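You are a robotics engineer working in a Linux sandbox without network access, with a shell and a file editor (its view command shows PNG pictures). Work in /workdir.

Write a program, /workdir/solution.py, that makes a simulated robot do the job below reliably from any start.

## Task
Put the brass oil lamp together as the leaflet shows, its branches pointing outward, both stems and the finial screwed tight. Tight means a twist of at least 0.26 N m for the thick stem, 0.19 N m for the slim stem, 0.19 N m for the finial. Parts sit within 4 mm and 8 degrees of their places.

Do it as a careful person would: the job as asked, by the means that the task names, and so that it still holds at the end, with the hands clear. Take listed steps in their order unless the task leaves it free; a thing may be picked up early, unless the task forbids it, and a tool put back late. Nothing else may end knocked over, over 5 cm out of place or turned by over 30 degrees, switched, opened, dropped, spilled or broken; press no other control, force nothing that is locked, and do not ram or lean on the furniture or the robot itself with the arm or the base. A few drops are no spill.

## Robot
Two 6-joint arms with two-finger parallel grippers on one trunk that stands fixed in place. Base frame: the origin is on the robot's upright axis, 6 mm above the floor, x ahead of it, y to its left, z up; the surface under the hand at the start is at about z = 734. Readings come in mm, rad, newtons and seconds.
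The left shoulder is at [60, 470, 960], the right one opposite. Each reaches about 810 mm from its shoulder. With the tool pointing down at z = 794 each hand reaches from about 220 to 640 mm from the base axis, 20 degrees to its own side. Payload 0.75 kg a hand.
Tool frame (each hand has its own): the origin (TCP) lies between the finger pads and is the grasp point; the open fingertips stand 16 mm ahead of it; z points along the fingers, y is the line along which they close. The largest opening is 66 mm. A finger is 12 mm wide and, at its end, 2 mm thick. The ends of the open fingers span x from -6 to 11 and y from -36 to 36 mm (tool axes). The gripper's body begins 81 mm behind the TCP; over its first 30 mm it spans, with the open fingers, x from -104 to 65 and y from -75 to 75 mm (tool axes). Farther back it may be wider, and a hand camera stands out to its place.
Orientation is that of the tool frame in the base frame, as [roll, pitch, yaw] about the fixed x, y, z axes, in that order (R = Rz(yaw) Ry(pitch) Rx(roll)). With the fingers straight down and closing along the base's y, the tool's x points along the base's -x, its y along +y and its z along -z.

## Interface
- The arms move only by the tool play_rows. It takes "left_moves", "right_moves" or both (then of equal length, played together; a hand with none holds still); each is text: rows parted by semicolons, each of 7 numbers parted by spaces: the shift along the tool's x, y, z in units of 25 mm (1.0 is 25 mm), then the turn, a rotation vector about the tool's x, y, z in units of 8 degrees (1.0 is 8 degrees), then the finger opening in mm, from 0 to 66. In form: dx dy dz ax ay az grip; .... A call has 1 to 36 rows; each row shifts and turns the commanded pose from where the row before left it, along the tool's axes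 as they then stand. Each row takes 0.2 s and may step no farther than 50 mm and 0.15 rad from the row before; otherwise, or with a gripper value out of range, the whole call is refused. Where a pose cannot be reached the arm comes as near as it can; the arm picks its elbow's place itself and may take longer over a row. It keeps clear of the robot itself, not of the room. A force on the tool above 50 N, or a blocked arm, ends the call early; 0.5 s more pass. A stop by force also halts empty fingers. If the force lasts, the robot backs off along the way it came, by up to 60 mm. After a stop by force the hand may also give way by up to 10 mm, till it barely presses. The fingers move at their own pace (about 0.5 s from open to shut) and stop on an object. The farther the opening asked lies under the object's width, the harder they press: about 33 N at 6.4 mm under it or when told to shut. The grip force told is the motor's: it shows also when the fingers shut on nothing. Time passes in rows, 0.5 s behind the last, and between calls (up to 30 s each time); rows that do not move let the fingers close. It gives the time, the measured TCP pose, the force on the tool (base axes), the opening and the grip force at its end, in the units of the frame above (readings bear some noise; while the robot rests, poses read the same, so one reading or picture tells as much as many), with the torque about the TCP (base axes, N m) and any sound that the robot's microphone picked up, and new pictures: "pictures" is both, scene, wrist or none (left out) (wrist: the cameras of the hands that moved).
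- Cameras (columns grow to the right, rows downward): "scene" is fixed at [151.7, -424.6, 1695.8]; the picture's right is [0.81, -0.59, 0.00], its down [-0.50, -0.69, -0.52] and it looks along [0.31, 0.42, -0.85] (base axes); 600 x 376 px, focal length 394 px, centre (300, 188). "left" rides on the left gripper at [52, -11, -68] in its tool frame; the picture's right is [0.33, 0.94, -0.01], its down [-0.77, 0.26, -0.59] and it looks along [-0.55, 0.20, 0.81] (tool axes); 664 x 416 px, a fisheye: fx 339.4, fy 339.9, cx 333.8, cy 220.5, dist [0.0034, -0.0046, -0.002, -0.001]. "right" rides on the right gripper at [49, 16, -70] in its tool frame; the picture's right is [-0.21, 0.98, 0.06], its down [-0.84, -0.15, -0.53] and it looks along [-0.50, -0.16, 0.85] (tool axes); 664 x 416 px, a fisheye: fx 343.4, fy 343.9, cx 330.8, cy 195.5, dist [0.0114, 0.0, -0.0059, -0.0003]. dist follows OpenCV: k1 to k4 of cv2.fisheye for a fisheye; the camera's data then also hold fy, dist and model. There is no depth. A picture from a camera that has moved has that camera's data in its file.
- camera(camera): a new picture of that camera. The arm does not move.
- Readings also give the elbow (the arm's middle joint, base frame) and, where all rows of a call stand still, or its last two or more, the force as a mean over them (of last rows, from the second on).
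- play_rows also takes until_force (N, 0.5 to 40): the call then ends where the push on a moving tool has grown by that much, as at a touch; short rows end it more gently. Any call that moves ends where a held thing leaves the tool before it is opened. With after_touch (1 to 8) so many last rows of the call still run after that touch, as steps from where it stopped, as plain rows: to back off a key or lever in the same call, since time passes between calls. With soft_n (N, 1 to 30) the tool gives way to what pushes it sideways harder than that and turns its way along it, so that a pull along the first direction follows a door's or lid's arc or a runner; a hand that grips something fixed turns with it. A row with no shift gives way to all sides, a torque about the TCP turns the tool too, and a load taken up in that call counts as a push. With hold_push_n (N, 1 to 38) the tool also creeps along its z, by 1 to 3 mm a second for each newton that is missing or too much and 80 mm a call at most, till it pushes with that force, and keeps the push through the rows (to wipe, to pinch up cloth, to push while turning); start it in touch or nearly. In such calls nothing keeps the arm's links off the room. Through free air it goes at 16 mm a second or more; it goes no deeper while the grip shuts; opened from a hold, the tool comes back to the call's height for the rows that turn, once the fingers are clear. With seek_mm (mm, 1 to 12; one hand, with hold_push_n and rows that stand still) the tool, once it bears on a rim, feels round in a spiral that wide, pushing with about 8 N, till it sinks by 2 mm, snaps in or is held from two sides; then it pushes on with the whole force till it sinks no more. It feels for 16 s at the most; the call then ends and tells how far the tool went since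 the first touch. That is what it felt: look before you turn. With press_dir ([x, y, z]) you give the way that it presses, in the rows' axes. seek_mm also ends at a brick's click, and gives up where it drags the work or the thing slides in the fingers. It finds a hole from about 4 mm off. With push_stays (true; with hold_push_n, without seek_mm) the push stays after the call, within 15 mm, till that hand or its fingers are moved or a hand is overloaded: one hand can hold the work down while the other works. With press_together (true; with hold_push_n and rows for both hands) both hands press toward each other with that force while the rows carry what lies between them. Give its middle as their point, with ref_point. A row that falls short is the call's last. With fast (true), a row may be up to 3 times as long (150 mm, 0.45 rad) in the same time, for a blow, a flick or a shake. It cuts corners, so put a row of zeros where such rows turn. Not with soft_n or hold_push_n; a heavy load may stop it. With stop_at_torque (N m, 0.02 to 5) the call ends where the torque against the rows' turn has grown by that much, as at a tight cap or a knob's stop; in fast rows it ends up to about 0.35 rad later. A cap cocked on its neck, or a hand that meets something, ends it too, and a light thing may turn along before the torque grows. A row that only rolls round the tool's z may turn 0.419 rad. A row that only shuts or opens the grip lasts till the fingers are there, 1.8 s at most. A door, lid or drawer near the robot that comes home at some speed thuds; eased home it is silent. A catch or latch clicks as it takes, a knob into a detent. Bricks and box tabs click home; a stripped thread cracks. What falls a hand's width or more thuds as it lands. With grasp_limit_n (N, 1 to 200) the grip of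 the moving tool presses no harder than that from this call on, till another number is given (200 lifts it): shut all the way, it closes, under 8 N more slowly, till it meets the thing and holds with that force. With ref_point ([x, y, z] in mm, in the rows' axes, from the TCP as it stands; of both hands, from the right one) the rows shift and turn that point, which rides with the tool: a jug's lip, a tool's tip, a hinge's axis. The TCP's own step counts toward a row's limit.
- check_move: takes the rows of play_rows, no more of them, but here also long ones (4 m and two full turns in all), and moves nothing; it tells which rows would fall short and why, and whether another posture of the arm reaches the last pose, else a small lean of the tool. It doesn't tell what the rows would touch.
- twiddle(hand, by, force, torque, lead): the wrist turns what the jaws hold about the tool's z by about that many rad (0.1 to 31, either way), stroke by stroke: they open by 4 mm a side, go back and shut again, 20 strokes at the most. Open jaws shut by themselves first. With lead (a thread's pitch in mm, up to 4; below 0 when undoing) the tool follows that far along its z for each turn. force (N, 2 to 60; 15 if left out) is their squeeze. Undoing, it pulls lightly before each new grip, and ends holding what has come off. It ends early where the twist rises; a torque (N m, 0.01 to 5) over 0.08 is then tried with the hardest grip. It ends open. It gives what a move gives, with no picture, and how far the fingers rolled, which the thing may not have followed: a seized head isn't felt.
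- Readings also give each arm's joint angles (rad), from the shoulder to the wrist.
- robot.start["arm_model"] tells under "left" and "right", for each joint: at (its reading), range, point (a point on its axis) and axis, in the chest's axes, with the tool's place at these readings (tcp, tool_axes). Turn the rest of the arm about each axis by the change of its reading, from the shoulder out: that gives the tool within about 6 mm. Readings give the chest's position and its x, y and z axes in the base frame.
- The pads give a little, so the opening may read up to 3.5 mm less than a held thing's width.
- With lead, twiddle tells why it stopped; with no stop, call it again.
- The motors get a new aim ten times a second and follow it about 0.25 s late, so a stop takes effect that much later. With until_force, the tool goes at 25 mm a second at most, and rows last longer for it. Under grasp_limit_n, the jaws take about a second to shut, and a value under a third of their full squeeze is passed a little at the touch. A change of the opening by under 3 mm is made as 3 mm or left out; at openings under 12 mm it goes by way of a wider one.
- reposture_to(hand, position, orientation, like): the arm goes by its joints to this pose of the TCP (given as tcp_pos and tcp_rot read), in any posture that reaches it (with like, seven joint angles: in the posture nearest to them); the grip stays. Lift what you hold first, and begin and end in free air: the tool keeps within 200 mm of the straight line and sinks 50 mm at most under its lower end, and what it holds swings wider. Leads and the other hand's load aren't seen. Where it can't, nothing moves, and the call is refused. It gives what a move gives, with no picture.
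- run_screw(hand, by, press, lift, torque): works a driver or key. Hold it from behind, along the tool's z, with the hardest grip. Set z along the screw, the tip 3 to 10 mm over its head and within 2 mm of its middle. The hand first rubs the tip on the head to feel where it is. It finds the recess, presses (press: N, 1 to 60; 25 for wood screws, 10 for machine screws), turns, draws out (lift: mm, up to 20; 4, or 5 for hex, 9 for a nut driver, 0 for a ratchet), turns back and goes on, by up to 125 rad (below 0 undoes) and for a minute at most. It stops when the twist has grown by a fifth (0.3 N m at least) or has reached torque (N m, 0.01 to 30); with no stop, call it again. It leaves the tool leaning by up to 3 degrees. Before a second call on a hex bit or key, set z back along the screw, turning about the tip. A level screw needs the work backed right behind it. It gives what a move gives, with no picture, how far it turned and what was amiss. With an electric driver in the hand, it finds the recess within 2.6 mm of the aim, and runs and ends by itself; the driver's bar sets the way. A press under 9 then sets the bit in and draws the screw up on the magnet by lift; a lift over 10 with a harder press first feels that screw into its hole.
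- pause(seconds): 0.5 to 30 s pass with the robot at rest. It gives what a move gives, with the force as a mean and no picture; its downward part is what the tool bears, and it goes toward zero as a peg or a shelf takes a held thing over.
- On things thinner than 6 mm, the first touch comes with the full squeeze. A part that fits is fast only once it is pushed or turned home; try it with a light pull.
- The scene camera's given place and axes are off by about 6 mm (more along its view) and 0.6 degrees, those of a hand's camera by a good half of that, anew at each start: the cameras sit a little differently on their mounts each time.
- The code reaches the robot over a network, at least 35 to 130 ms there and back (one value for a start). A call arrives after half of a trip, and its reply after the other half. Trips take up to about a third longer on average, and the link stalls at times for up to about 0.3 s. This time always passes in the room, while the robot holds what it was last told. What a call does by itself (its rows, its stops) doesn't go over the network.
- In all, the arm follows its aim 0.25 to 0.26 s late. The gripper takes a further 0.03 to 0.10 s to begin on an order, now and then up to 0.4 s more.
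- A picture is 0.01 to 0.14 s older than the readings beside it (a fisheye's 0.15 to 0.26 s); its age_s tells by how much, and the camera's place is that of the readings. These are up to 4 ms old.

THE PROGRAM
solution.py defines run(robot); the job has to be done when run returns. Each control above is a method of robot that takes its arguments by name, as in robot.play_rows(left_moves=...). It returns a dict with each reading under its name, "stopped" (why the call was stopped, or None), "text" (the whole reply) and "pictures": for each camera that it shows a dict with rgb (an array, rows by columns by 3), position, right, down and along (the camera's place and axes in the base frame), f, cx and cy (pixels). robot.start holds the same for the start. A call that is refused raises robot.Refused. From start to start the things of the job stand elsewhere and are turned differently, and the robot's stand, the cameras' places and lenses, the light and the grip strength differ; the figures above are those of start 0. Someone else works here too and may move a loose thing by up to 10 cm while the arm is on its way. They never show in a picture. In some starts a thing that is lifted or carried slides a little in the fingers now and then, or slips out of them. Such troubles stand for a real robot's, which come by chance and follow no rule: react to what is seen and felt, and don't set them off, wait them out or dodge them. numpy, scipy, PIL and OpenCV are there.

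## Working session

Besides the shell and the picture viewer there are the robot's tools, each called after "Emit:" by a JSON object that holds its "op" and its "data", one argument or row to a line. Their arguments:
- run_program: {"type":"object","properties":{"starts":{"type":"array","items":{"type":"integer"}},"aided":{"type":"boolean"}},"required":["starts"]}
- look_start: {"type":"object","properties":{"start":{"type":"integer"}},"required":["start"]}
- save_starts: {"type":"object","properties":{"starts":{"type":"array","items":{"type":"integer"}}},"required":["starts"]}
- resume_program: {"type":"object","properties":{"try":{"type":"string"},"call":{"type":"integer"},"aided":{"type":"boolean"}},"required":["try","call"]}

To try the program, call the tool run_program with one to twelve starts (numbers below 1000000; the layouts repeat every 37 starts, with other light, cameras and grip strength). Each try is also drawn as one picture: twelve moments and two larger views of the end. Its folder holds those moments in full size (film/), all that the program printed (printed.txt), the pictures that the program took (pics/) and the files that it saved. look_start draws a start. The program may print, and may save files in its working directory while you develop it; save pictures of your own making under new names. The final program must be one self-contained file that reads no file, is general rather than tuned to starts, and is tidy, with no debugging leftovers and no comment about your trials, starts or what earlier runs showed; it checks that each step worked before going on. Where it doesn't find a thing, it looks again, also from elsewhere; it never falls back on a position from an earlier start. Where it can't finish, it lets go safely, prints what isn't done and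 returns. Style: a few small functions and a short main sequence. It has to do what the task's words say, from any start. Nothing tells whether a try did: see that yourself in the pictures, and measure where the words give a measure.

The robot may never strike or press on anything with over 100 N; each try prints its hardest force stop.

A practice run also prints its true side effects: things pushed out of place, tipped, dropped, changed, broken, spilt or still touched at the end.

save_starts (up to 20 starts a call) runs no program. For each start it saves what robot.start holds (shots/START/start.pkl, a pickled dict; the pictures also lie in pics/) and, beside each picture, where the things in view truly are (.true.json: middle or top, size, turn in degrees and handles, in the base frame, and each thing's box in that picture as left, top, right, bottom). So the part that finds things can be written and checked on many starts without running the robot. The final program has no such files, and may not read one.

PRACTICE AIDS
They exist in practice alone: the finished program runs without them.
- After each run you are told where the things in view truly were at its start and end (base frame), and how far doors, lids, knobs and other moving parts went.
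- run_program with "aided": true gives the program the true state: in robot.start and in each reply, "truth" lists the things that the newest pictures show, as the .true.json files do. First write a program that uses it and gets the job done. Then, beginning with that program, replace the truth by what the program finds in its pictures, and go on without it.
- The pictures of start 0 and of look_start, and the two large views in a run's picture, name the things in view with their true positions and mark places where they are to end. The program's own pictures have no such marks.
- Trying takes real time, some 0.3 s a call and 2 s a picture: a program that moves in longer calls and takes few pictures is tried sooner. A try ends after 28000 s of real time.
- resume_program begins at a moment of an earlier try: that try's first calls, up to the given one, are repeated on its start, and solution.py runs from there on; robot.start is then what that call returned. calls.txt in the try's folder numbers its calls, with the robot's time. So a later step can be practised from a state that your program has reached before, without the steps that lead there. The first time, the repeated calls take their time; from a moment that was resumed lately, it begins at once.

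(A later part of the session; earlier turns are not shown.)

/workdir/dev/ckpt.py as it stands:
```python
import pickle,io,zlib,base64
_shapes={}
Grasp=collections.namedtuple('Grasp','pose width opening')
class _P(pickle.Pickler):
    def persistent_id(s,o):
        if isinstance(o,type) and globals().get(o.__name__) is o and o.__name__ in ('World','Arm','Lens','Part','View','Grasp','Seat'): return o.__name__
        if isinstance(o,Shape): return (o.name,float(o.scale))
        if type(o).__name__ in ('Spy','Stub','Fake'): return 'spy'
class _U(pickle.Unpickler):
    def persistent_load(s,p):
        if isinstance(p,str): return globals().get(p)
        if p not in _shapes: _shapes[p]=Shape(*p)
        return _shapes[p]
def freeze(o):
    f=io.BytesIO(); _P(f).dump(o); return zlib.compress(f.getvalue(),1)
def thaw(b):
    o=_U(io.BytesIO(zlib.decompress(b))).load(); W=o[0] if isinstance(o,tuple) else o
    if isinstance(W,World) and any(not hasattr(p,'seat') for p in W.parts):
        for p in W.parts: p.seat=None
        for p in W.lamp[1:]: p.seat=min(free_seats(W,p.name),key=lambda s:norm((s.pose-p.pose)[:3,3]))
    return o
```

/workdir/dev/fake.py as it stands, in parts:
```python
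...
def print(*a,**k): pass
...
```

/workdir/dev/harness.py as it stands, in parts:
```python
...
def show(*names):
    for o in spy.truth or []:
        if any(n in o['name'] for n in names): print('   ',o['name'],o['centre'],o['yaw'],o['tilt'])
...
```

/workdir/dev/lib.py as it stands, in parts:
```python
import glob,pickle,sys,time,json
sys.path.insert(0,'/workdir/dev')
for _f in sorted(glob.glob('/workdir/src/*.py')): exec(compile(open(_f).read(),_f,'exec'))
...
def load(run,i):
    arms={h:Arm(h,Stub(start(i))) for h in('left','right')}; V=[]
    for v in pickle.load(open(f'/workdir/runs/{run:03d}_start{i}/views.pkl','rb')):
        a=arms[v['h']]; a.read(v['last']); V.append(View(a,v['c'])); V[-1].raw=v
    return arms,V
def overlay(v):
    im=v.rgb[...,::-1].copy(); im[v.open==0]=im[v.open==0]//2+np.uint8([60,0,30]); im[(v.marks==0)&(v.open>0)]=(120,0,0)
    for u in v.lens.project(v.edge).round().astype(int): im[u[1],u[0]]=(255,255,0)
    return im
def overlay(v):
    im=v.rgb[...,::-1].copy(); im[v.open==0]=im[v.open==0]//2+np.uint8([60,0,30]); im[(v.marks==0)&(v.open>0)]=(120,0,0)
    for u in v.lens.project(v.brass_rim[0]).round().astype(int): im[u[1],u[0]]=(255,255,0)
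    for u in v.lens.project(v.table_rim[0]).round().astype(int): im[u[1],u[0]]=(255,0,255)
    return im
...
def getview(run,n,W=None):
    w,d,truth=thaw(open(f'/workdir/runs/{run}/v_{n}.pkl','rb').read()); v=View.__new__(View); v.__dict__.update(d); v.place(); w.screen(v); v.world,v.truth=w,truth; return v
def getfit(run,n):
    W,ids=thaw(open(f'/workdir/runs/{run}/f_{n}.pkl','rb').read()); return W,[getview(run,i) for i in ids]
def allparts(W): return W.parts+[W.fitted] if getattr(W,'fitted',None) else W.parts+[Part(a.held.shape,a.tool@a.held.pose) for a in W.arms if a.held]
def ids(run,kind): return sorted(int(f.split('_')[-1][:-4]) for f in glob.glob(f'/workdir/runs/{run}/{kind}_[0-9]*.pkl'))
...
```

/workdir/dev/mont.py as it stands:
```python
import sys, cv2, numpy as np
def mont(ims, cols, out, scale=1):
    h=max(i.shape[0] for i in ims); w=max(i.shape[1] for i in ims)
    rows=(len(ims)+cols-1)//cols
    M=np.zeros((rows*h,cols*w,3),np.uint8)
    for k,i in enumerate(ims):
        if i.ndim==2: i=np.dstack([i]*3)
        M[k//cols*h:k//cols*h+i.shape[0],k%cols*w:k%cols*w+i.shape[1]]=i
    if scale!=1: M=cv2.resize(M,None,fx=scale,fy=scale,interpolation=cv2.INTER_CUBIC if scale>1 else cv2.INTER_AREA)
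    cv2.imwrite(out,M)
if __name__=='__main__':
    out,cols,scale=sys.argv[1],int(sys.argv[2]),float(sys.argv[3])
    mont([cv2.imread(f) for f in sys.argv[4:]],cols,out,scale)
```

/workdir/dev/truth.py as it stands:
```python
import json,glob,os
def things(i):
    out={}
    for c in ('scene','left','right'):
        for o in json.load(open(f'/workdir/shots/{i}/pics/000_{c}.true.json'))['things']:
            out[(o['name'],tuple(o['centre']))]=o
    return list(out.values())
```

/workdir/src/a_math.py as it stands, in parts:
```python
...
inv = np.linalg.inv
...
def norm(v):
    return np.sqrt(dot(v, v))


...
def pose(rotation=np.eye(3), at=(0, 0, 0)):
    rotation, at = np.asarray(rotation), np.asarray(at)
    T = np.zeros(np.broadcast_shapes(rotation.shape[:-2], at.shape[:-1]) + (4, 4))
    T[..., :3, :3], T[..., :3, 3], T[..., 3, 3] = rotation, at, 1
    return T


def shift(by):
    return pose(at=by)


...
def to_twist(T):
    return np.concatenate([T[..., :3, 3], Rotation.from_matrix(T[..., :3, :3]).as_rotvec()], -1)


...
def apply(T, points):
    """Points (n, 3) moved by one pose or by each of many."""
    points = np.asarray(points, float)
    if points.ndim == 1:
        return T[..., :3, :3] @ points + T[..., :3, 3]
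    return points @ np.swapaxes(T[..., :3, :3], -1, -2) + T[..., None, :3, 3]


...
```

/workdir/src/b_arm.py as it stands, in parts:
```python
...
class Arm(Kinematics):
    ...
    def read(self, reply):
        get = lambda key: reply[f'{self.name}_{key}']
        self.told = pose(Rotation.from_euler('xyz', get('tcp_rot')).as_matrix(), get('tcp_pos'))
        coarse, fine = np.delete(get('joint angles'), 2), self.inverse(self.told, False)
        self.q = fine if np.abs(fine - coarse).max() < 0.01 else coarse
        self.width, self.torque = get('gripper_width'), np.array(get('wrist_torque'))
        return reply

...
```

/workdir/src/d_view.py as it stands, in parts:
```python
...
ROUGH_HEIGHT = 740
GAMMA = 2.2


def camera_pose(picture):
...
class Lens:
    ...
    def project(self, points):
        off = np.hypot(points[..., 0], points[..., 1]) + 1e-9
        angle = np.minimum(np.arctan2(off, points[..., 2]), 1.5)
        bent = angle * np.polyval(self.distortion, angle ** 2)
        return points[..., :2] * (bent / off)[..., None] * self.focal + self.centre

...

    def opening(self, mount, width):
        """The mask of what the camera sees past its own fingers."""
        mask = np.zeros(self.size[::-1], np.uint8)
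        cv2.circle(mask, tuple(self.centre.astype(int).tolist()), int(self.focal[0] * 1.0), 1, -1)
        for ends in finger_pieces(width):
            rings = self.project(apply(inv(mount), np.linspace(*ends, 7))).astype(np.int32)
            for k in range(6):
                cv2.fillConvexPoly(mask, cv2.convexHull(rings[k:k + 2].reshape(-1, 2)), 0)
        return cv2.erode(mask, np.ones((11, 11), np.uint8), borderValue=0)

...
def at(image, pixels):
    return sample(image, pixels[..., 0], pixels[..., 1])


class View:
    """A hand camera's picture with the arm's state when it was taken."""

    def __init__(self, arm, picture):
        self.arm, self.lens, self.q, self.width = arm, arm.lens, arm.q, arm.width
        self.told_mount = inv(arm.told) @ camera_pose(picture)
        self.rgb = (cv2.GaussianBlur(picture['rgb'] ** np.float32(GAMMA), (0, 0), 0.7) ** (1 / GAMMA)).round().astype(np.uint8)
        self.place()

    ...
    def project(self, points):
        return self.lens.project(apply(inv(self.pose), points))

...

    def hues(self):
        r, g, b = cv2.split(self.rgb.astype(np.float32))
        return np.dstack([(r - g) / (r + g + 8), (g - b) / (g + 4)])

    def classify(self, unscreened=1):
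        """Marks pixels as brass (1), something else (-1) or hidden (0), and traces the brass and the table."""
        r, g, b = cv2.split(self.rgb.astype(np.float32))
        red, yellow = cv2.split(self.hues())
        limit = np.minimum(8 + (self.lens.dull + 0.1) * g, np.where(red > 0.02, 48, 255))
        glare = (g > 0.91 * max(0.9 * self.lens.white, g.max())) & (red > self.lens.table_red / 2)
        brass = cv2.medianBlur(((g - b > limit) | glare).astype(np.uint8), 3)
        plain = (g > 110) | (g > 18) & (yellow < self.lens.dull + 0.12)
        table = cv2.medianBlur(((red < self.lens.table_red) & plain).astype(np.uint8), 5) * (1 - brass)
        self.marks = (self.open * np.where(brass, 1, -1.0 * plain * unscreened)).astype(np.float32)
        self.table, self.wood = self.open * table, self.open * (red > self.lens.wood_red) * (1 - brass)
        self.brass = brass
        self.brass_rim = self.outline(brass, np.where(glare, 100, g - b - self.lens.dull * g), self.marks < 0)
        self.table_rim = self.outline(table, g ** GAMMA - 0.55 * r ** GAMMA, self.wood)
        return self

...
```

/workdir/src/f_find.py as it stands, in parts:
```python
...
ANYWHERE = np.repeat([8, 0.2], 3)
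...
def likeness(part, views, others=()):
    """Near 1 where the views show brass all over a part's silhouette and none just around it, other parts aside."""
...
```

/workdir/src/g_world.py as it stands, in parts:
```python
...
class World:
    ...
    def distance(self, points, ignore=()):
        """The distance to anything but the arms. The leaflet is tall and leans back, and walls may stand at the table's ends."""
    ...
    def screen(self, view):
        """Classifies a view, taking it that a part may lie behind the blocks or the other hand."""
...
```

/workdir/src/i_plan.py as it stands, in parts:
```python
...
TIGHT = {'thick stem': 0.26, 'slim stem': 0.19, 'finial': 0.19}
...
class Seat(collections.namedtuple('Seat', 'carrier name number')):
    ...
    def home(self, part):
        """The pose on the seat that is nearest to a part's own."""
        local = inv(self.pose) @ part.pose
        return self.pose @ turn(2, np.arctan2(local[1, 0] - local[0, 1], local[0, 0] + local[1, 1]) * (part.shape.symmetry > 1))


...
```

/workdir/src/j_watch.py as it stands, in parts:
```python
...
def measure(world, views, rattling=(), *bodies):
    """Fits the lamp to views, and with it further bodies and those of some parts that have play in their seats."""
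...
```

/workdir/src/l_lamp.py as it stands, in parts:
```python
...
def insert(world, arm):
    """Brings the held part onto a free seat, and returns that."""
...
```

```bash
cd /workdir && cat > tmp/e.py <<'E'
import sys; sys.path.insert(0,'/workdir/dev'); from ed import *
sub('d_view','''        brass = cv2.medianBlur(((g - b > limit) | glare).astype(np.uint8), 3)
''','''        wall = wide_areas((g > 100) & (yellow < WALL_YELLOW) & (red > self.lens.table_red / 2))
        glare &= ~wall
        brass = cv2.medianBlur(((g - b > limit) & ~wall | glare).astype(np.uint8), 3)
''')
sub('d_view','''class View:''','''def wide_areas(mask):
    """The patches of a mask that are somewhere wider than any gleam on a part."""
    mask = cv2.morphologyEx(cv2.medianBlur(mask.astype(np.uint8), 5), cv2.MORPH_OPEN, np.ones((5, 5), np.uint8))
    labels = cv2.connectedComponents(mask)[1]
    return np.isin(labels, np.unique(labels[cv2.erode(mask, np.ones((WIDE, WIDE), np.uint8), borderValue=0) > 0]))


class View:''')
sub('d_view','GAMMA = 2.2\n','GAMMA = 2.2\nWALL_YELLOW, WIDE = 0.42, 45\n')
E
python3 tmp/e.py; cat > tmp/wl.py <<'E'
exec(open('/workdir/dev/lib.py').read())
cv2.setNumThreads(1)
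import os
rows=[]
for d in sorted(glob.glob('/workdir/runs/03[47]_*'))[int(sys.argv[1])::2]:
    run=d.split('/')[-1]
    for n in ids(run,'v')[::2]:
        WALL_YELLOW=-9; v=getview(run,n); old=v.marks>0; WALL_YELLOW=.42; v.world.screen(v); new=v.marks>0
        if (old&~new).sum()<200: continue
        P=allparts(v.world); pts=np.vstack([apply(p.pose,p.shape.body[p.shape.distance(p.shape.body)<-2.5][:150]) for p in P]); u=v.project(pts)
        lost=(at((old&~new).astype(np.uint8),u)>0).sum()
        big=cv2.erode(new.astype(np.uint8),np.ones((45,45),np.uint8),borderValue=0)>0
        y=v.hues()[...,1]
        rows.append((run,n,int((old&~new).sum()),int(lost),float(np.percentile(y[old&~new],95)),int(big.sum()),float(np.median(y[big])) if big.any() else 0))
pickle.dump(rows,open(f'/workdir/tmp/wl{sys.argv[1]}.pkl','wb'))
E
export OMP_NUM_THREADS=1 OPENBLAS_NUM_THREADS=1; timeout 570 python3 tmp/wl.py 0 & timeout 570 python3 tmp/wl.py 1; wait; python3 - <<'E'
import pickle,collections,numpy as np
R=sum((pickle.load(open(f'/workdir/tmp/wl{k}.pkl','rb')) for k in (0,1)),[])
for run in sorted({r[0] for r in R}):
    Q=[r for r in R if r[0]==run]; print(run,len(Q),'y95 %.2f'%max(r[4] for r in Q),'lost',sorted([(r[3],r[1]) for r in Q])[::-1][:3],'palebig',[(r[1],r[5],round(r[6],2)) for r in Q if r[5]>500 and r[6]<.55][:3])
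E
```

```text
034_start20 54 y95 0.48 lost [(9, 401), (7, 1097), (4, 724)] palebig [(857, 2247, 0.53)]
034_start24 171 y95 0.47 lost [(3, 2292), (3, 1293), (3, 842)] palebig [(1013, 530, 0.47)]
034_start37 50 y95 0.49 lost [(28, 209), (15, 222), (9, 1312)] palebig []
034_start38 34 y95 0.48 lost [(4, 1295), (4, 1029), (1, 1165)] palebig []
034_start39 70 y95 0.44 lost [(2, 752), (1, 561), (1, 450)] palebig []
034_start40 49 y95 0.45 lost [(172, 986), (128, 972), (49, 700)] palebig [(201, 7797, 0.52)]
034_start41 38 y95 0.48 lost [(77, 1262), (62, 434), (15, 250)] palebig [(292, 635, 0.53), (858, 3357, 0.52)]
034_start42 38 y95 0.41 lost [(16, 126), (0, 1098), (0, 1089)] palebig []
034_start43 58 y95 0.46 lost [(13, 1253), (7, 1620), (7, 1238)] palebig [(460, 3418, 0.54)]
034_start46 24 y95 0.48 lost [(415, 1114), (302, 1128), (12, 945)] palebig [(1248, 630, 0.55)]
034_start47 50 y95 0.46 lost [(7, 1011), (4, 648), (1, 683)] palebig []
034_start55 44 y95 0.45 lost [(7, 1541), (1, 151), (0, 1535)] palebig []
037_start25 20 y95 0.45 lost [(5, 1469), (0, 1463), (0, 1451)] palebig []
037_start26 65 y95 0.46 lost [(29, 893), (8, 795), (6, 1389)] palebig []
037_start27 14 y95 0.42 lost [(14, 262), (0, 381), (0, 355)] palebig []
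037_start28 46 y95 0.51 lost [(7, 1407), (7, 381), (1, 1395)] palebig []
037_start29 188 y95 0.45 lost [(266, 2094), (230, 1543), (208, 1923)] palebig [(1059, 867, 0.24)]
037_start30 72 y95 0.45 lost [(84, 589), (23, 679), (22, 441)] palebig [(608, 8979, 0.54), (614, 1268, 0.53), (626, 3826, 0.52)]
037_start31 39 y95 0.44 lost [(4, 929), (2, 1118), (1, 1422)] palebig [(99, 3831, 0.55), (234, 3039, 0.52), (248, 3692, 0.53)]
037_start32 30 y95 0.45 lost [(8, 270), (2, 1485), (1, 1472)] palebig []
037_start33 62 y95 0.48 lost [(15, 1191), (7, 986), (5, 208)] palebig []
037_start34 21 y95 0.49 lost [(155, 1304), (1, 1460), (0, 1442)] palebig []
037_start36 57 y95 0.48 lost [(13, 1430), (4, 1088), (2, 1035)] palebig []
```

```bash
cd /workdir && cat > tmp/wv.py <<'E'
exec(open('/workdir/dev/lib.py').read())
ims=[]; keep=WALL_YELLOW
for a in sys.argv[1:]:
    r,s,n=a.split(':'); WALL_YELLOW=-9; v=getview(f'{r}_start{s}',n); old=v.marks>0; WALL_YELLOW=keep; v.world.screen(v); new=v.marks>0
    im=overlay(v); m=old&~new; yy,xx=np.indices(m.shape); im[m&((yy+xx)%5==0)]=(0,0,255); im=cv2.resize(im,(498,312),interpolation=cv2.INTER_AREA); cv2.putText(im,a,(4,14),0,.5,(255,0,255),2); ims.append(im)
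while len(ims)%3: ims.append(ims[0]*0)
cv2.imwrite('/workdir/tmp/wv.png',np.vstack([np.hstack(ims[i:i+3]) for i in range(0,len(ims),3)]))
E
python3 tmp/wv.py 034:46:1114 034:40:986 034:41:1262 037:29:2094 037:29:1543 037:30:589 037:34:1304 034:41:434 041:29:1293
```

```text
(no output)
```

View /workdir/tmp/wv.png

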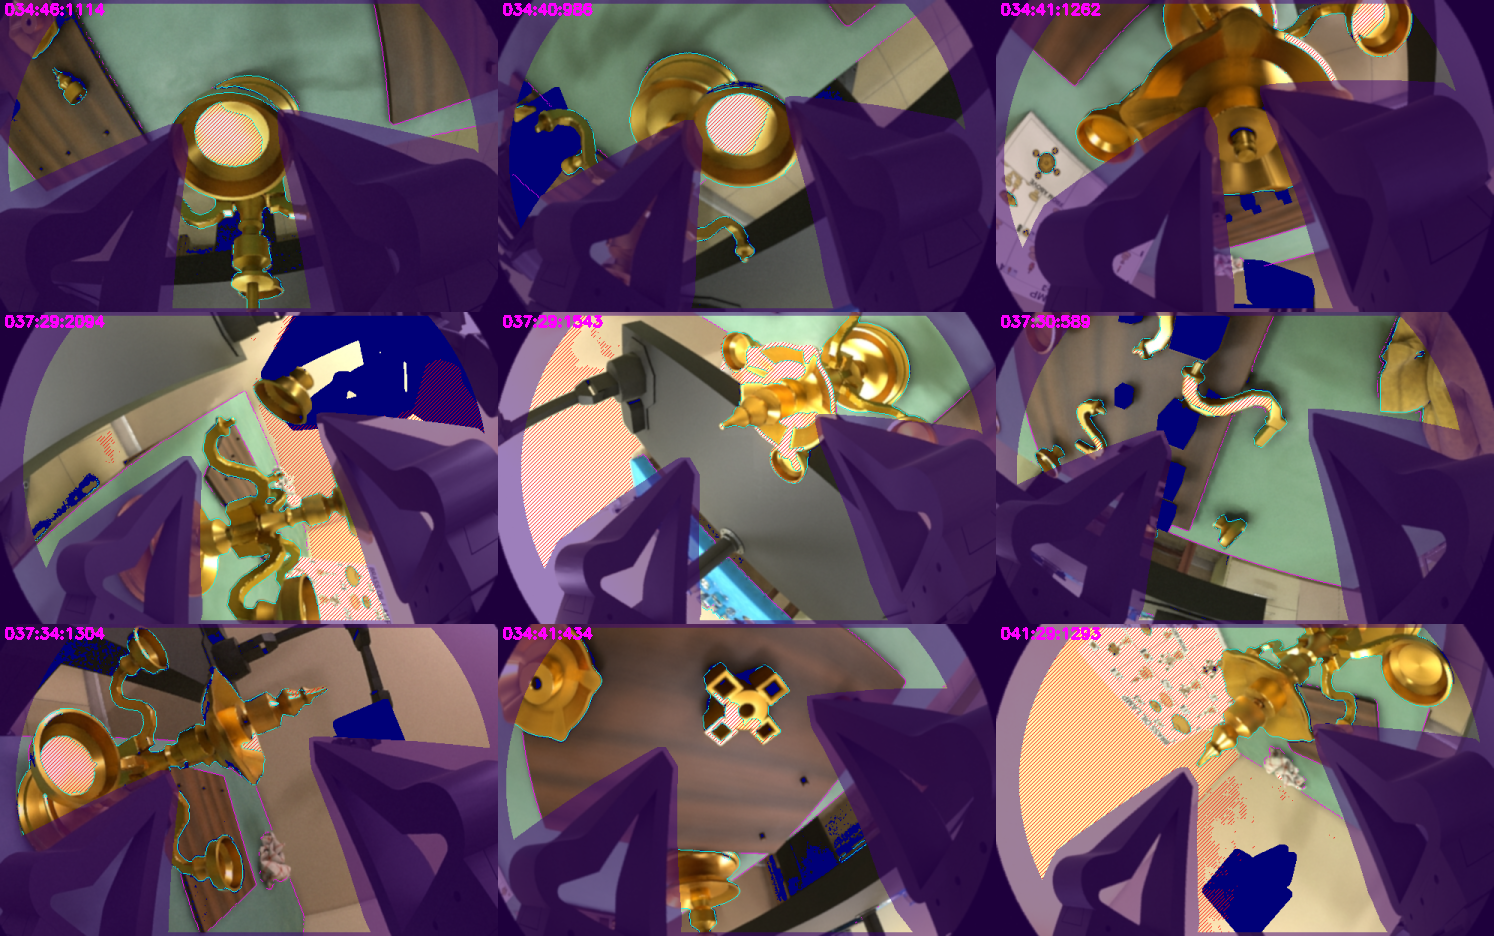

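```bash
cd /workdir && cat > tmp/e.py <<'E'
import sys; sys.path.insert(0,'/workdir/dev'); from ed import *
sub('d_view','''wide_areas((g > 100) &''','''wide_areas(self.far_off() & (g > 100) &''')
sub('d_view','''    def opening(self, mount, width):''','''    @functools.lru_cache(2)
    def all_rays(self):
        return self.rays(np.indices(self.size).T).astype(np.float32)

    def opening(self, mount, width):''')
sub('d_view','''    def hues(self):''','''    def far_off(self):
        """The mask of the pixels that look past the middle of the table, where pale yellow walls may show."""
        rays = self.lens.all_rays() @ self.pose[:3, :3].T.astype(np.float32)
        reach = float(self.eye[2] - ROUGH_HEIGHT) / np.maximum(-rays[..., 2], 0.01)
        return (np.abs(self.eye[0] + reach * rays[..., 0] - 330) > 400) | (np.abs(self.eye[1] + reach * rays[..., 1]) > 650)

    def hues(self):''')
E
python3 tmp/e.py; python3 tmp/wv.py 034:46:1114 034:41:1262 037:29:1543 037:30:589 037:34:1304 041:29:1293; export OMP_NUM_THREADS=1 OPENBLAS_NUM_THREADS=1; timeout 560 python3 tmp/wl.py 0 & timeout 560 python3 tmp/wl.py 1; wait; ls -la tmp/wl?.pkl; cat > tmp/wr.py <<'E'
import pickle,collections,numpy as np
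R=sum((pickle.load(open(f'/workdir/tmp/wl{k}.pkl','rb')) for k in (0,1)),[])
print(len(R),' '.join('%s:%s:%d'%(r[0][:3],r[0][9:],r[1])+'(%d)'%r[3] for r in sorted(R,key=lambda r:-r[3])[:24]))
E
python3 tmp/wr.py
```

```text
-rw-r--r-- 1 agent agent 22025 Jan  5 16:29 tmp/wl0.pkl
-rw-r--r-- 1 agent agent 18831 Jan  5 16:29 tmp/wl1.pkl
1193 037:29:2094(266) 037:29:1923(208) 037:29:1785(147) 037:29:2015(146) 037:29:2412(141) 037:29:1791(139) 037:29:1929(134) 037:29:1978(129) 037:29:2123(129) 037:29:1773(116) 037:29:1669(99) 037:29:2599(80) 037:29:1903(70) 037:29:1967(24) 037:30:679(23) 037:29:1530(16) 037:29:2663(16) 037:27:262(13) 037:36:1430(13) 037:29:1829(9) 037:29:1767(8) 034:40:1215(8) 037:26:795(8) 034:37:1570(7)
```

View /workdir/tmp/wv.png

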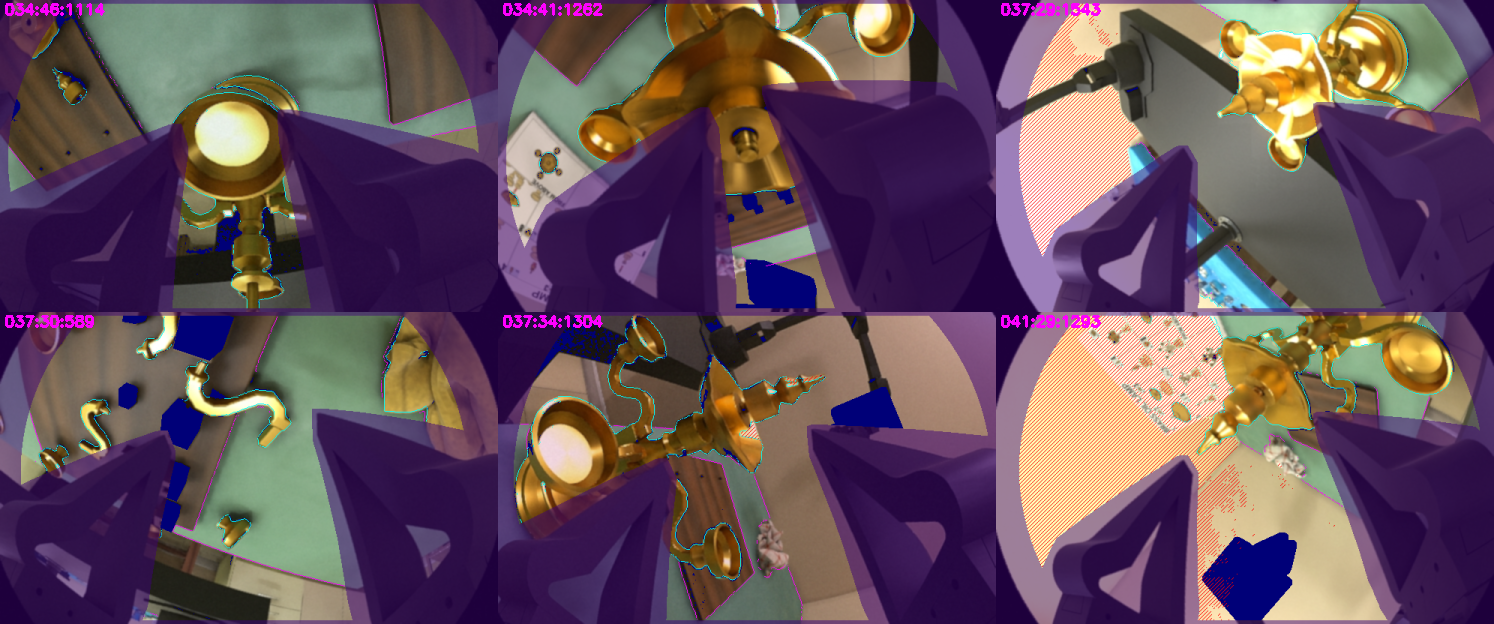

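```bash
cd /workdir && cat > tmp/e.py <<'E'
import sys; sys.path.insert(0,'/workdir/dev'); from ed import *
sub('d_view','''(g > 100) & (yellow < WALL_YELLOW) & (red > self.lens.table_red / 2))''','''((g - b > limit - 10) | glare) & (g > 100) & (yellow < WALL_YELLOW))''')
E
python3 tmp/e.py; cat > tmp/wf.py <<'E'
exec(open('/workdir/dev/lib.py').read())
cv2.setNumThreads(1)
import re
def debug(*a): pass
R=collections.defaultdict(list)
for d in sorted(glob.glob('/workdir/runs/03[47]_*')+glob.glob('/workdir/runs/041_*'))[int(sys.argv[1])::2]:
    run=d.split('/')[-1]
    for l in open(d+'/log.txt'):
        m=re.match(r'(\d+)   inspect (finial|slim stem|spouted dish) ',l)
        if not m: continue
        out=[]
        for WALL_YELLOW in -9,.42:
            W,V=getfit(run,m[1]); part=W.lamp[-1]; seat=part.seat; part.pose=seat.home(part)
            if part.name!=m[2]: break
            measure(W,V); 
            if part.name in TIGHT and WALL_YELLOW>0 and len(sys.argv)>2: part.pose=shift(4*Z)@part.pose
            measure(W,V,[seat.carrier],([part],part.pose,ANYWHERE/2))
            off,score=to_twist(inv(seat.home(part))@part.pose),likeness(part,V,W.parts); out.append((norm(off[:2]),off[2],score))
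        else:
            R[m[2]].append(out)
            if abs(out[0][2]-out[1][2])>.12 or abs(out[0][1]-out[1][1])>1 or out[1][2]<.6: print(run,m[1],m[2],np.round(out,2).tolist())
for k,v in R.items(): print(k,len(v),np.mean(v,0).ravel())
E
export OMP_NUM_THREADS=1 OPENBLAS_NUM_THREADS=1; timeout 560 python3 tmp/wf.py 0 > tmp/o1 & timeout 560 python3 tmp/wf.py 1 >tmp/o2; wait; cat tmp/o1 tmp/o2
```

```text
034_start20 1185 spouted dish [[1.6, 0.06, 0.7], [1.55, -0.07, 0.84]]
034_start37 1322 spouted dish [[0.83, -0.09, 0.74], [0.86, -0.12, 0.87]]
034_start37 1551 finial [[0.71, -0.57, 0.65], [0.61, -0.59, 0.94]]
034_start39 450 slim stem [[1.03, 4.39, 0.32], [0.93, 4.07, 0.65]]
034_start39 554 slim stem [[1.36, -0.75, 0.61], [0.67, -0.57, 0.78]]
034_start39 1250 spouted dish [[1.62, -0.11, 0.76], [1.42, -0.2, 0.91]]
034_start39 1310 finial [[5.5, 5.39, 0.39], [0.01, 6.17, 0.95]]
034_start39 1314 finial [[0.06, 6.14, 0.45], [0.07, 6.24, 0.87]]
034_start39 1467 finial [[1.06, -0.78, 0.13], [0.78, -0.58, 0.82]]
037_start29 499 slim stem [[0.47, 4.89, 0.13], [0.3, 5.23, 0.93]]
037_start29 638 slim stem [[0.42, -0.25, 0.04], [0.29, -0.65, 0.9]]
037_start29 642 slim stem [[0.64, -0.92, 0.3], [0.27, -0.76, 0.9]]
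037_start29 1211 spouted dish [[0.46, -0.32, 0.91], [0.59, -0.45, 0.74]]
037_start29 1290 finial [[2.21, -0.34, 0.0], [0.97, 6.48, 0.9]]
037_start29 1293 finial [[2.94, 2.09, 0.07], [0.57, 7.45, 0.86]]
037_start29 1351 finial [[1.31, -1.54, 0.32], [0.34, 5.87, 0.87]]
037_start29 1533 finial [[3.81, 0.04, 0.03], [0.53, -0.09, 0.7]]
037_start29 1536 finial [[4.44, -0.48, 0.31], [0.55, -0.25, 0.74]]
037_start29 1570 finial [[0.8, -0.59, 0.43], [0.49, -0.39, 0.81]]
037_start29 1574 finial [[0.4, -0.51, 0.37], [0.45, -0.2, 0.74]]
037_start29 1666 finial [[0.15, -0.53, 0.15], [0.2, -0.66, 0.8]]
037_start29 1669 finial [[0.37, -0.95, 0.09], [0.49, -0.59, 0.76]]
037_start29 1704 finial [[0.17, -0.0, 0.47], [0.5, -0.27, 0.81]]
037_start29 1710 finial [[0.08, -0.35, 0.46], [0.16, -0.48, 0.84]]
slim stem 23 [0.72 1.84 0.78 0.67 1.83 0.9 ]
spouted dish 11 [ 0.84 -0.1   0.86  0.88 -0.13  0.88]
finial 33 [1.09 2.19 0.64 0.56 2.81 0.89]
034_start24 525 slim stem [[0.9, 4.88, 0.84], [0.89, 4.75, 0.97]]
034_start24 645 slim stem [[1.08, -0.67, 0.53], [1.06, -0.44, 0.96]]
034_start24 1283 spouted dish [[0.79, -0.18, 0.92], [0.77, -0.18, 0.66]]
034_start40 503 slim stem [[0.45, 5.42, 0.63], [0.62, 5.55, 0.9]]
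034_start40 637 slim stem [[0.55, -0.1, 0.54], [0.68, -0.03, 0.69]]
034_start40 1276 finial [[0.64, 8.44, 0.73], [1.33, 0.96, 0.48]]
037_start26 494 slim stem [[0.52, 4.38, 0.73], [0.33, 4.27, 0.92]]
037_start26 626 slim stem [[1.28, 0.24, 0.47], [1.66, -0.13, 0.9]]
037_start26 1349 finial [[0.77, 0.38, 0.54], [0.97, -0.03, 0.76]]
037_start26 1376 finial [[0.08, -0.87, 0.18], [0.24, -0.38, 0.57]]
037_start28 1203 spouted dish [[1.54, -0.23, 0.71], [1.62, -0.27, 0.6]]
037_start30 582 slim stem [[0.98, -0.27, 0.75], [1.06, -0.43, 0.88]]
041_start29 1293 finial [[0.15, -2.41, 0.17], [0.24, 7.08, 0.98]]
041_start29 1478 finial [[0.16, -1.42, 0.58], [0.12, -0.98, 0.95]]
slim stem 22 [0.7  2.29 0.84 0.74 2.27 0.92]
spouted dish 10 [ 1.01 -0.08  0.87  1.01 -0.09  0.83]
finial 21 [0.54 2.69 0.79 0.6  2.82 0.87]
```

```bash
cd /workdir && python3 dev/build.py && wc -l solution.py src/*.py && cat dev/build.py
```

```text
2186 lines
  2186 solution.py
   108 src/a_math.py
   241 src/b_arm.py
   195 src/c_shapes.py
   142 src/d_view.py
    86 src/e_calibrate.py
   156 src/f_find.py
   125 src/g_world.py
   155 src/h_motion.py
   268 src/i_plan.py
   173 src/j_watch.py
   147 src/k_hands.py
   292 src/l_lamp.py
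  4274 total
"""build.py [final] [try=NNN_startK call=N] [until=n] [troubles=n] [main=file]"""
import sys,glob,base64
o=dict(a.split('=') if '=' in a else (a,1) for a in sys.argv[1:])
s='\n\n'.join(open(f).read() for f in sorted(glob.glob('/workdir/src/*.py')))
if 'final' in o: s=''.join(l for l in s.splitlines(True) if not l.rstrip().endswith('# DEV'))
else:
    st=base64.b64encode(open(f"/workdir/runs/{o['try']}/c_{o['call']}.pkl",'rb').read()) if 'try' in o else None
    s+=f"\nSTATE={st!r}\nCALL0={o.get('call',0)}\nUNTIL={o.get('until',99)}\nTROUBLES={o.get('troubles',99)}\n"+open('/workdir/dev/ckpt.py').read()+open('/workdir/dev/harness.py').read()
    if 'main' in o: s+=open(o['main']).read()
compile(s,'s','exec'); open('/workdir/solution.py','w').write(s); print(len(s.splitlines()),'lines')
```

```bash
cd /workdir && cat dev/harness.py && ls runs | tail -30 && free -m && df -h /workdir
```

```text
import time,traceback
np.set_printoptions(precision=2, suppress=True, linewidth=190)
import builtins
LOGF=open('log.txt','w',buffering=1); TRB=[]
def print(*a):
    builtins.print(*a,file=LOGF)
    if str(a[0]).startswith(('END','Not done','The hands')) or ' > ' in str(a[0]): builtins.print(*a)
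    elif 'again' in str(a[0]) and len(TRB)<8: TRB.append(1); builtins.print(spy.n,a[0][:70].replace('; trying again',''))
class Spy:
    def __init__(s, robot): s.r=robot; s.start=s.last=robot.start; s.Refused=robot.Refused; s.truth=robot.start.get('truth',[]); s.n=CALL0; s.k=0; s.seen=collections.Counter()
    def __getattr__(s, name):
        def call(**k):
            s.n+=1; r=getattr(s.r,name)(**k)
            if 'left_tcp_pos' in r: s.last=r
            odd=' | '.join(l for l in r['text'].split('\n') if not l.startswith(('left_','right_','chest','left joints','right joints','clock','stops so far','taken')))[:330]; key=''.join(c for c in odd if c.isalpha())[:60]; s.seen[key]+=1
            if odd and (r['stopped'] or 'sound' in odd or 'heard' in odd or 'out of reach' in odd or s.seen[key]<3): print('  >>',s.n,name,odd)
            if r.get('pictures'): s.truth=r.get('truth')
            return r
        return call
def debug(*a): print(spy.n,*a)
def keep_view(world,view):
    spy.k+=1; view.id=f'{spy.n}' if len(world.parts) else f's{spy.k}'
    open(f'v_{view.id}.pkl','wb').write(freeze((world,{k:view.__dict__[k] for k in ('arm','lens','q','width','told_mount','rgb','id')},spy.truth)))
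def keep_fit(world,views,part=None):
    world.fitted=part; open(f'f_{spy.n}.pkl','wb').write(freeze((world,[v.id for v in views]))); world.fitted=None
class Halt(Exception): pass
def checkpoint(world,name):
    open(f'c_{spy.n}.pkl','wb').write(freeze(world)); print(f'== {spy.n} {name} t={spy.last["clock"]:.0f} real={time.time()-T0:.0f}')
    if len(world.lamp)>=UNTIL: raise Halt
troubles=0
def on_trouble(world):
    global troubles
    troubles+=1; open(f't_{spy.n}.pkl','wb').write(freeze(world)); print('   at',spy.n,[f.name for f in traceback.extract_tb(sys.exc_info()[2])][1:])
    if troubles>=TROUBLES: raise Halt
def show(*names):
    for o in spy.truth or []:
        if any(n in o['name'] for n in names): print('   ',o['name'],o['centre'],o['yaw'],o['tilt'])
import sys
_run=run
def run(robot):
    global spy,T0
    spy=Spy(robot); T0=time.time()
    try:
        if not STATE: return _run(spy)
        world=thaw(base64.b64decode(STATE))
        if 'main' in globals(): return main(world)
        del LEAFLET[:len(world.lamp)]; build(world); clear_hands(world)
    except Halt: pass
    except Exception: print(' > '.join(f'{f.name}:{f.lineno}' for f in traceback.extract_tb(sys.exc_info()[2])),traceback.format_exc()[-330:])
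    finally: print('END',spy.n,spy.last['clock'],round(time.time()-T0))
033_start24
034_start20
034_start24
034_start37
034_start38
034_start39
034_start40
034_start41
034_start42
034_start43
034_start46
034_start47
034_start55
035_start24
036_start24
037_start25
037_start26
037_start27
037_start28
037_start29
037_start30
037_start31
037_start32
037_start33
037_start34
037_start36
038_start27
039_start27
040_start27
041_start29
               total        used        free      shared  buff/cache   available
Mem:            3983         404        2126          13        1707        3579
Swap:              0           0           0
Filesystem      Size  Used Avail Use% Mounted on
/dev/vda        252G   16G   66G  20% /
```

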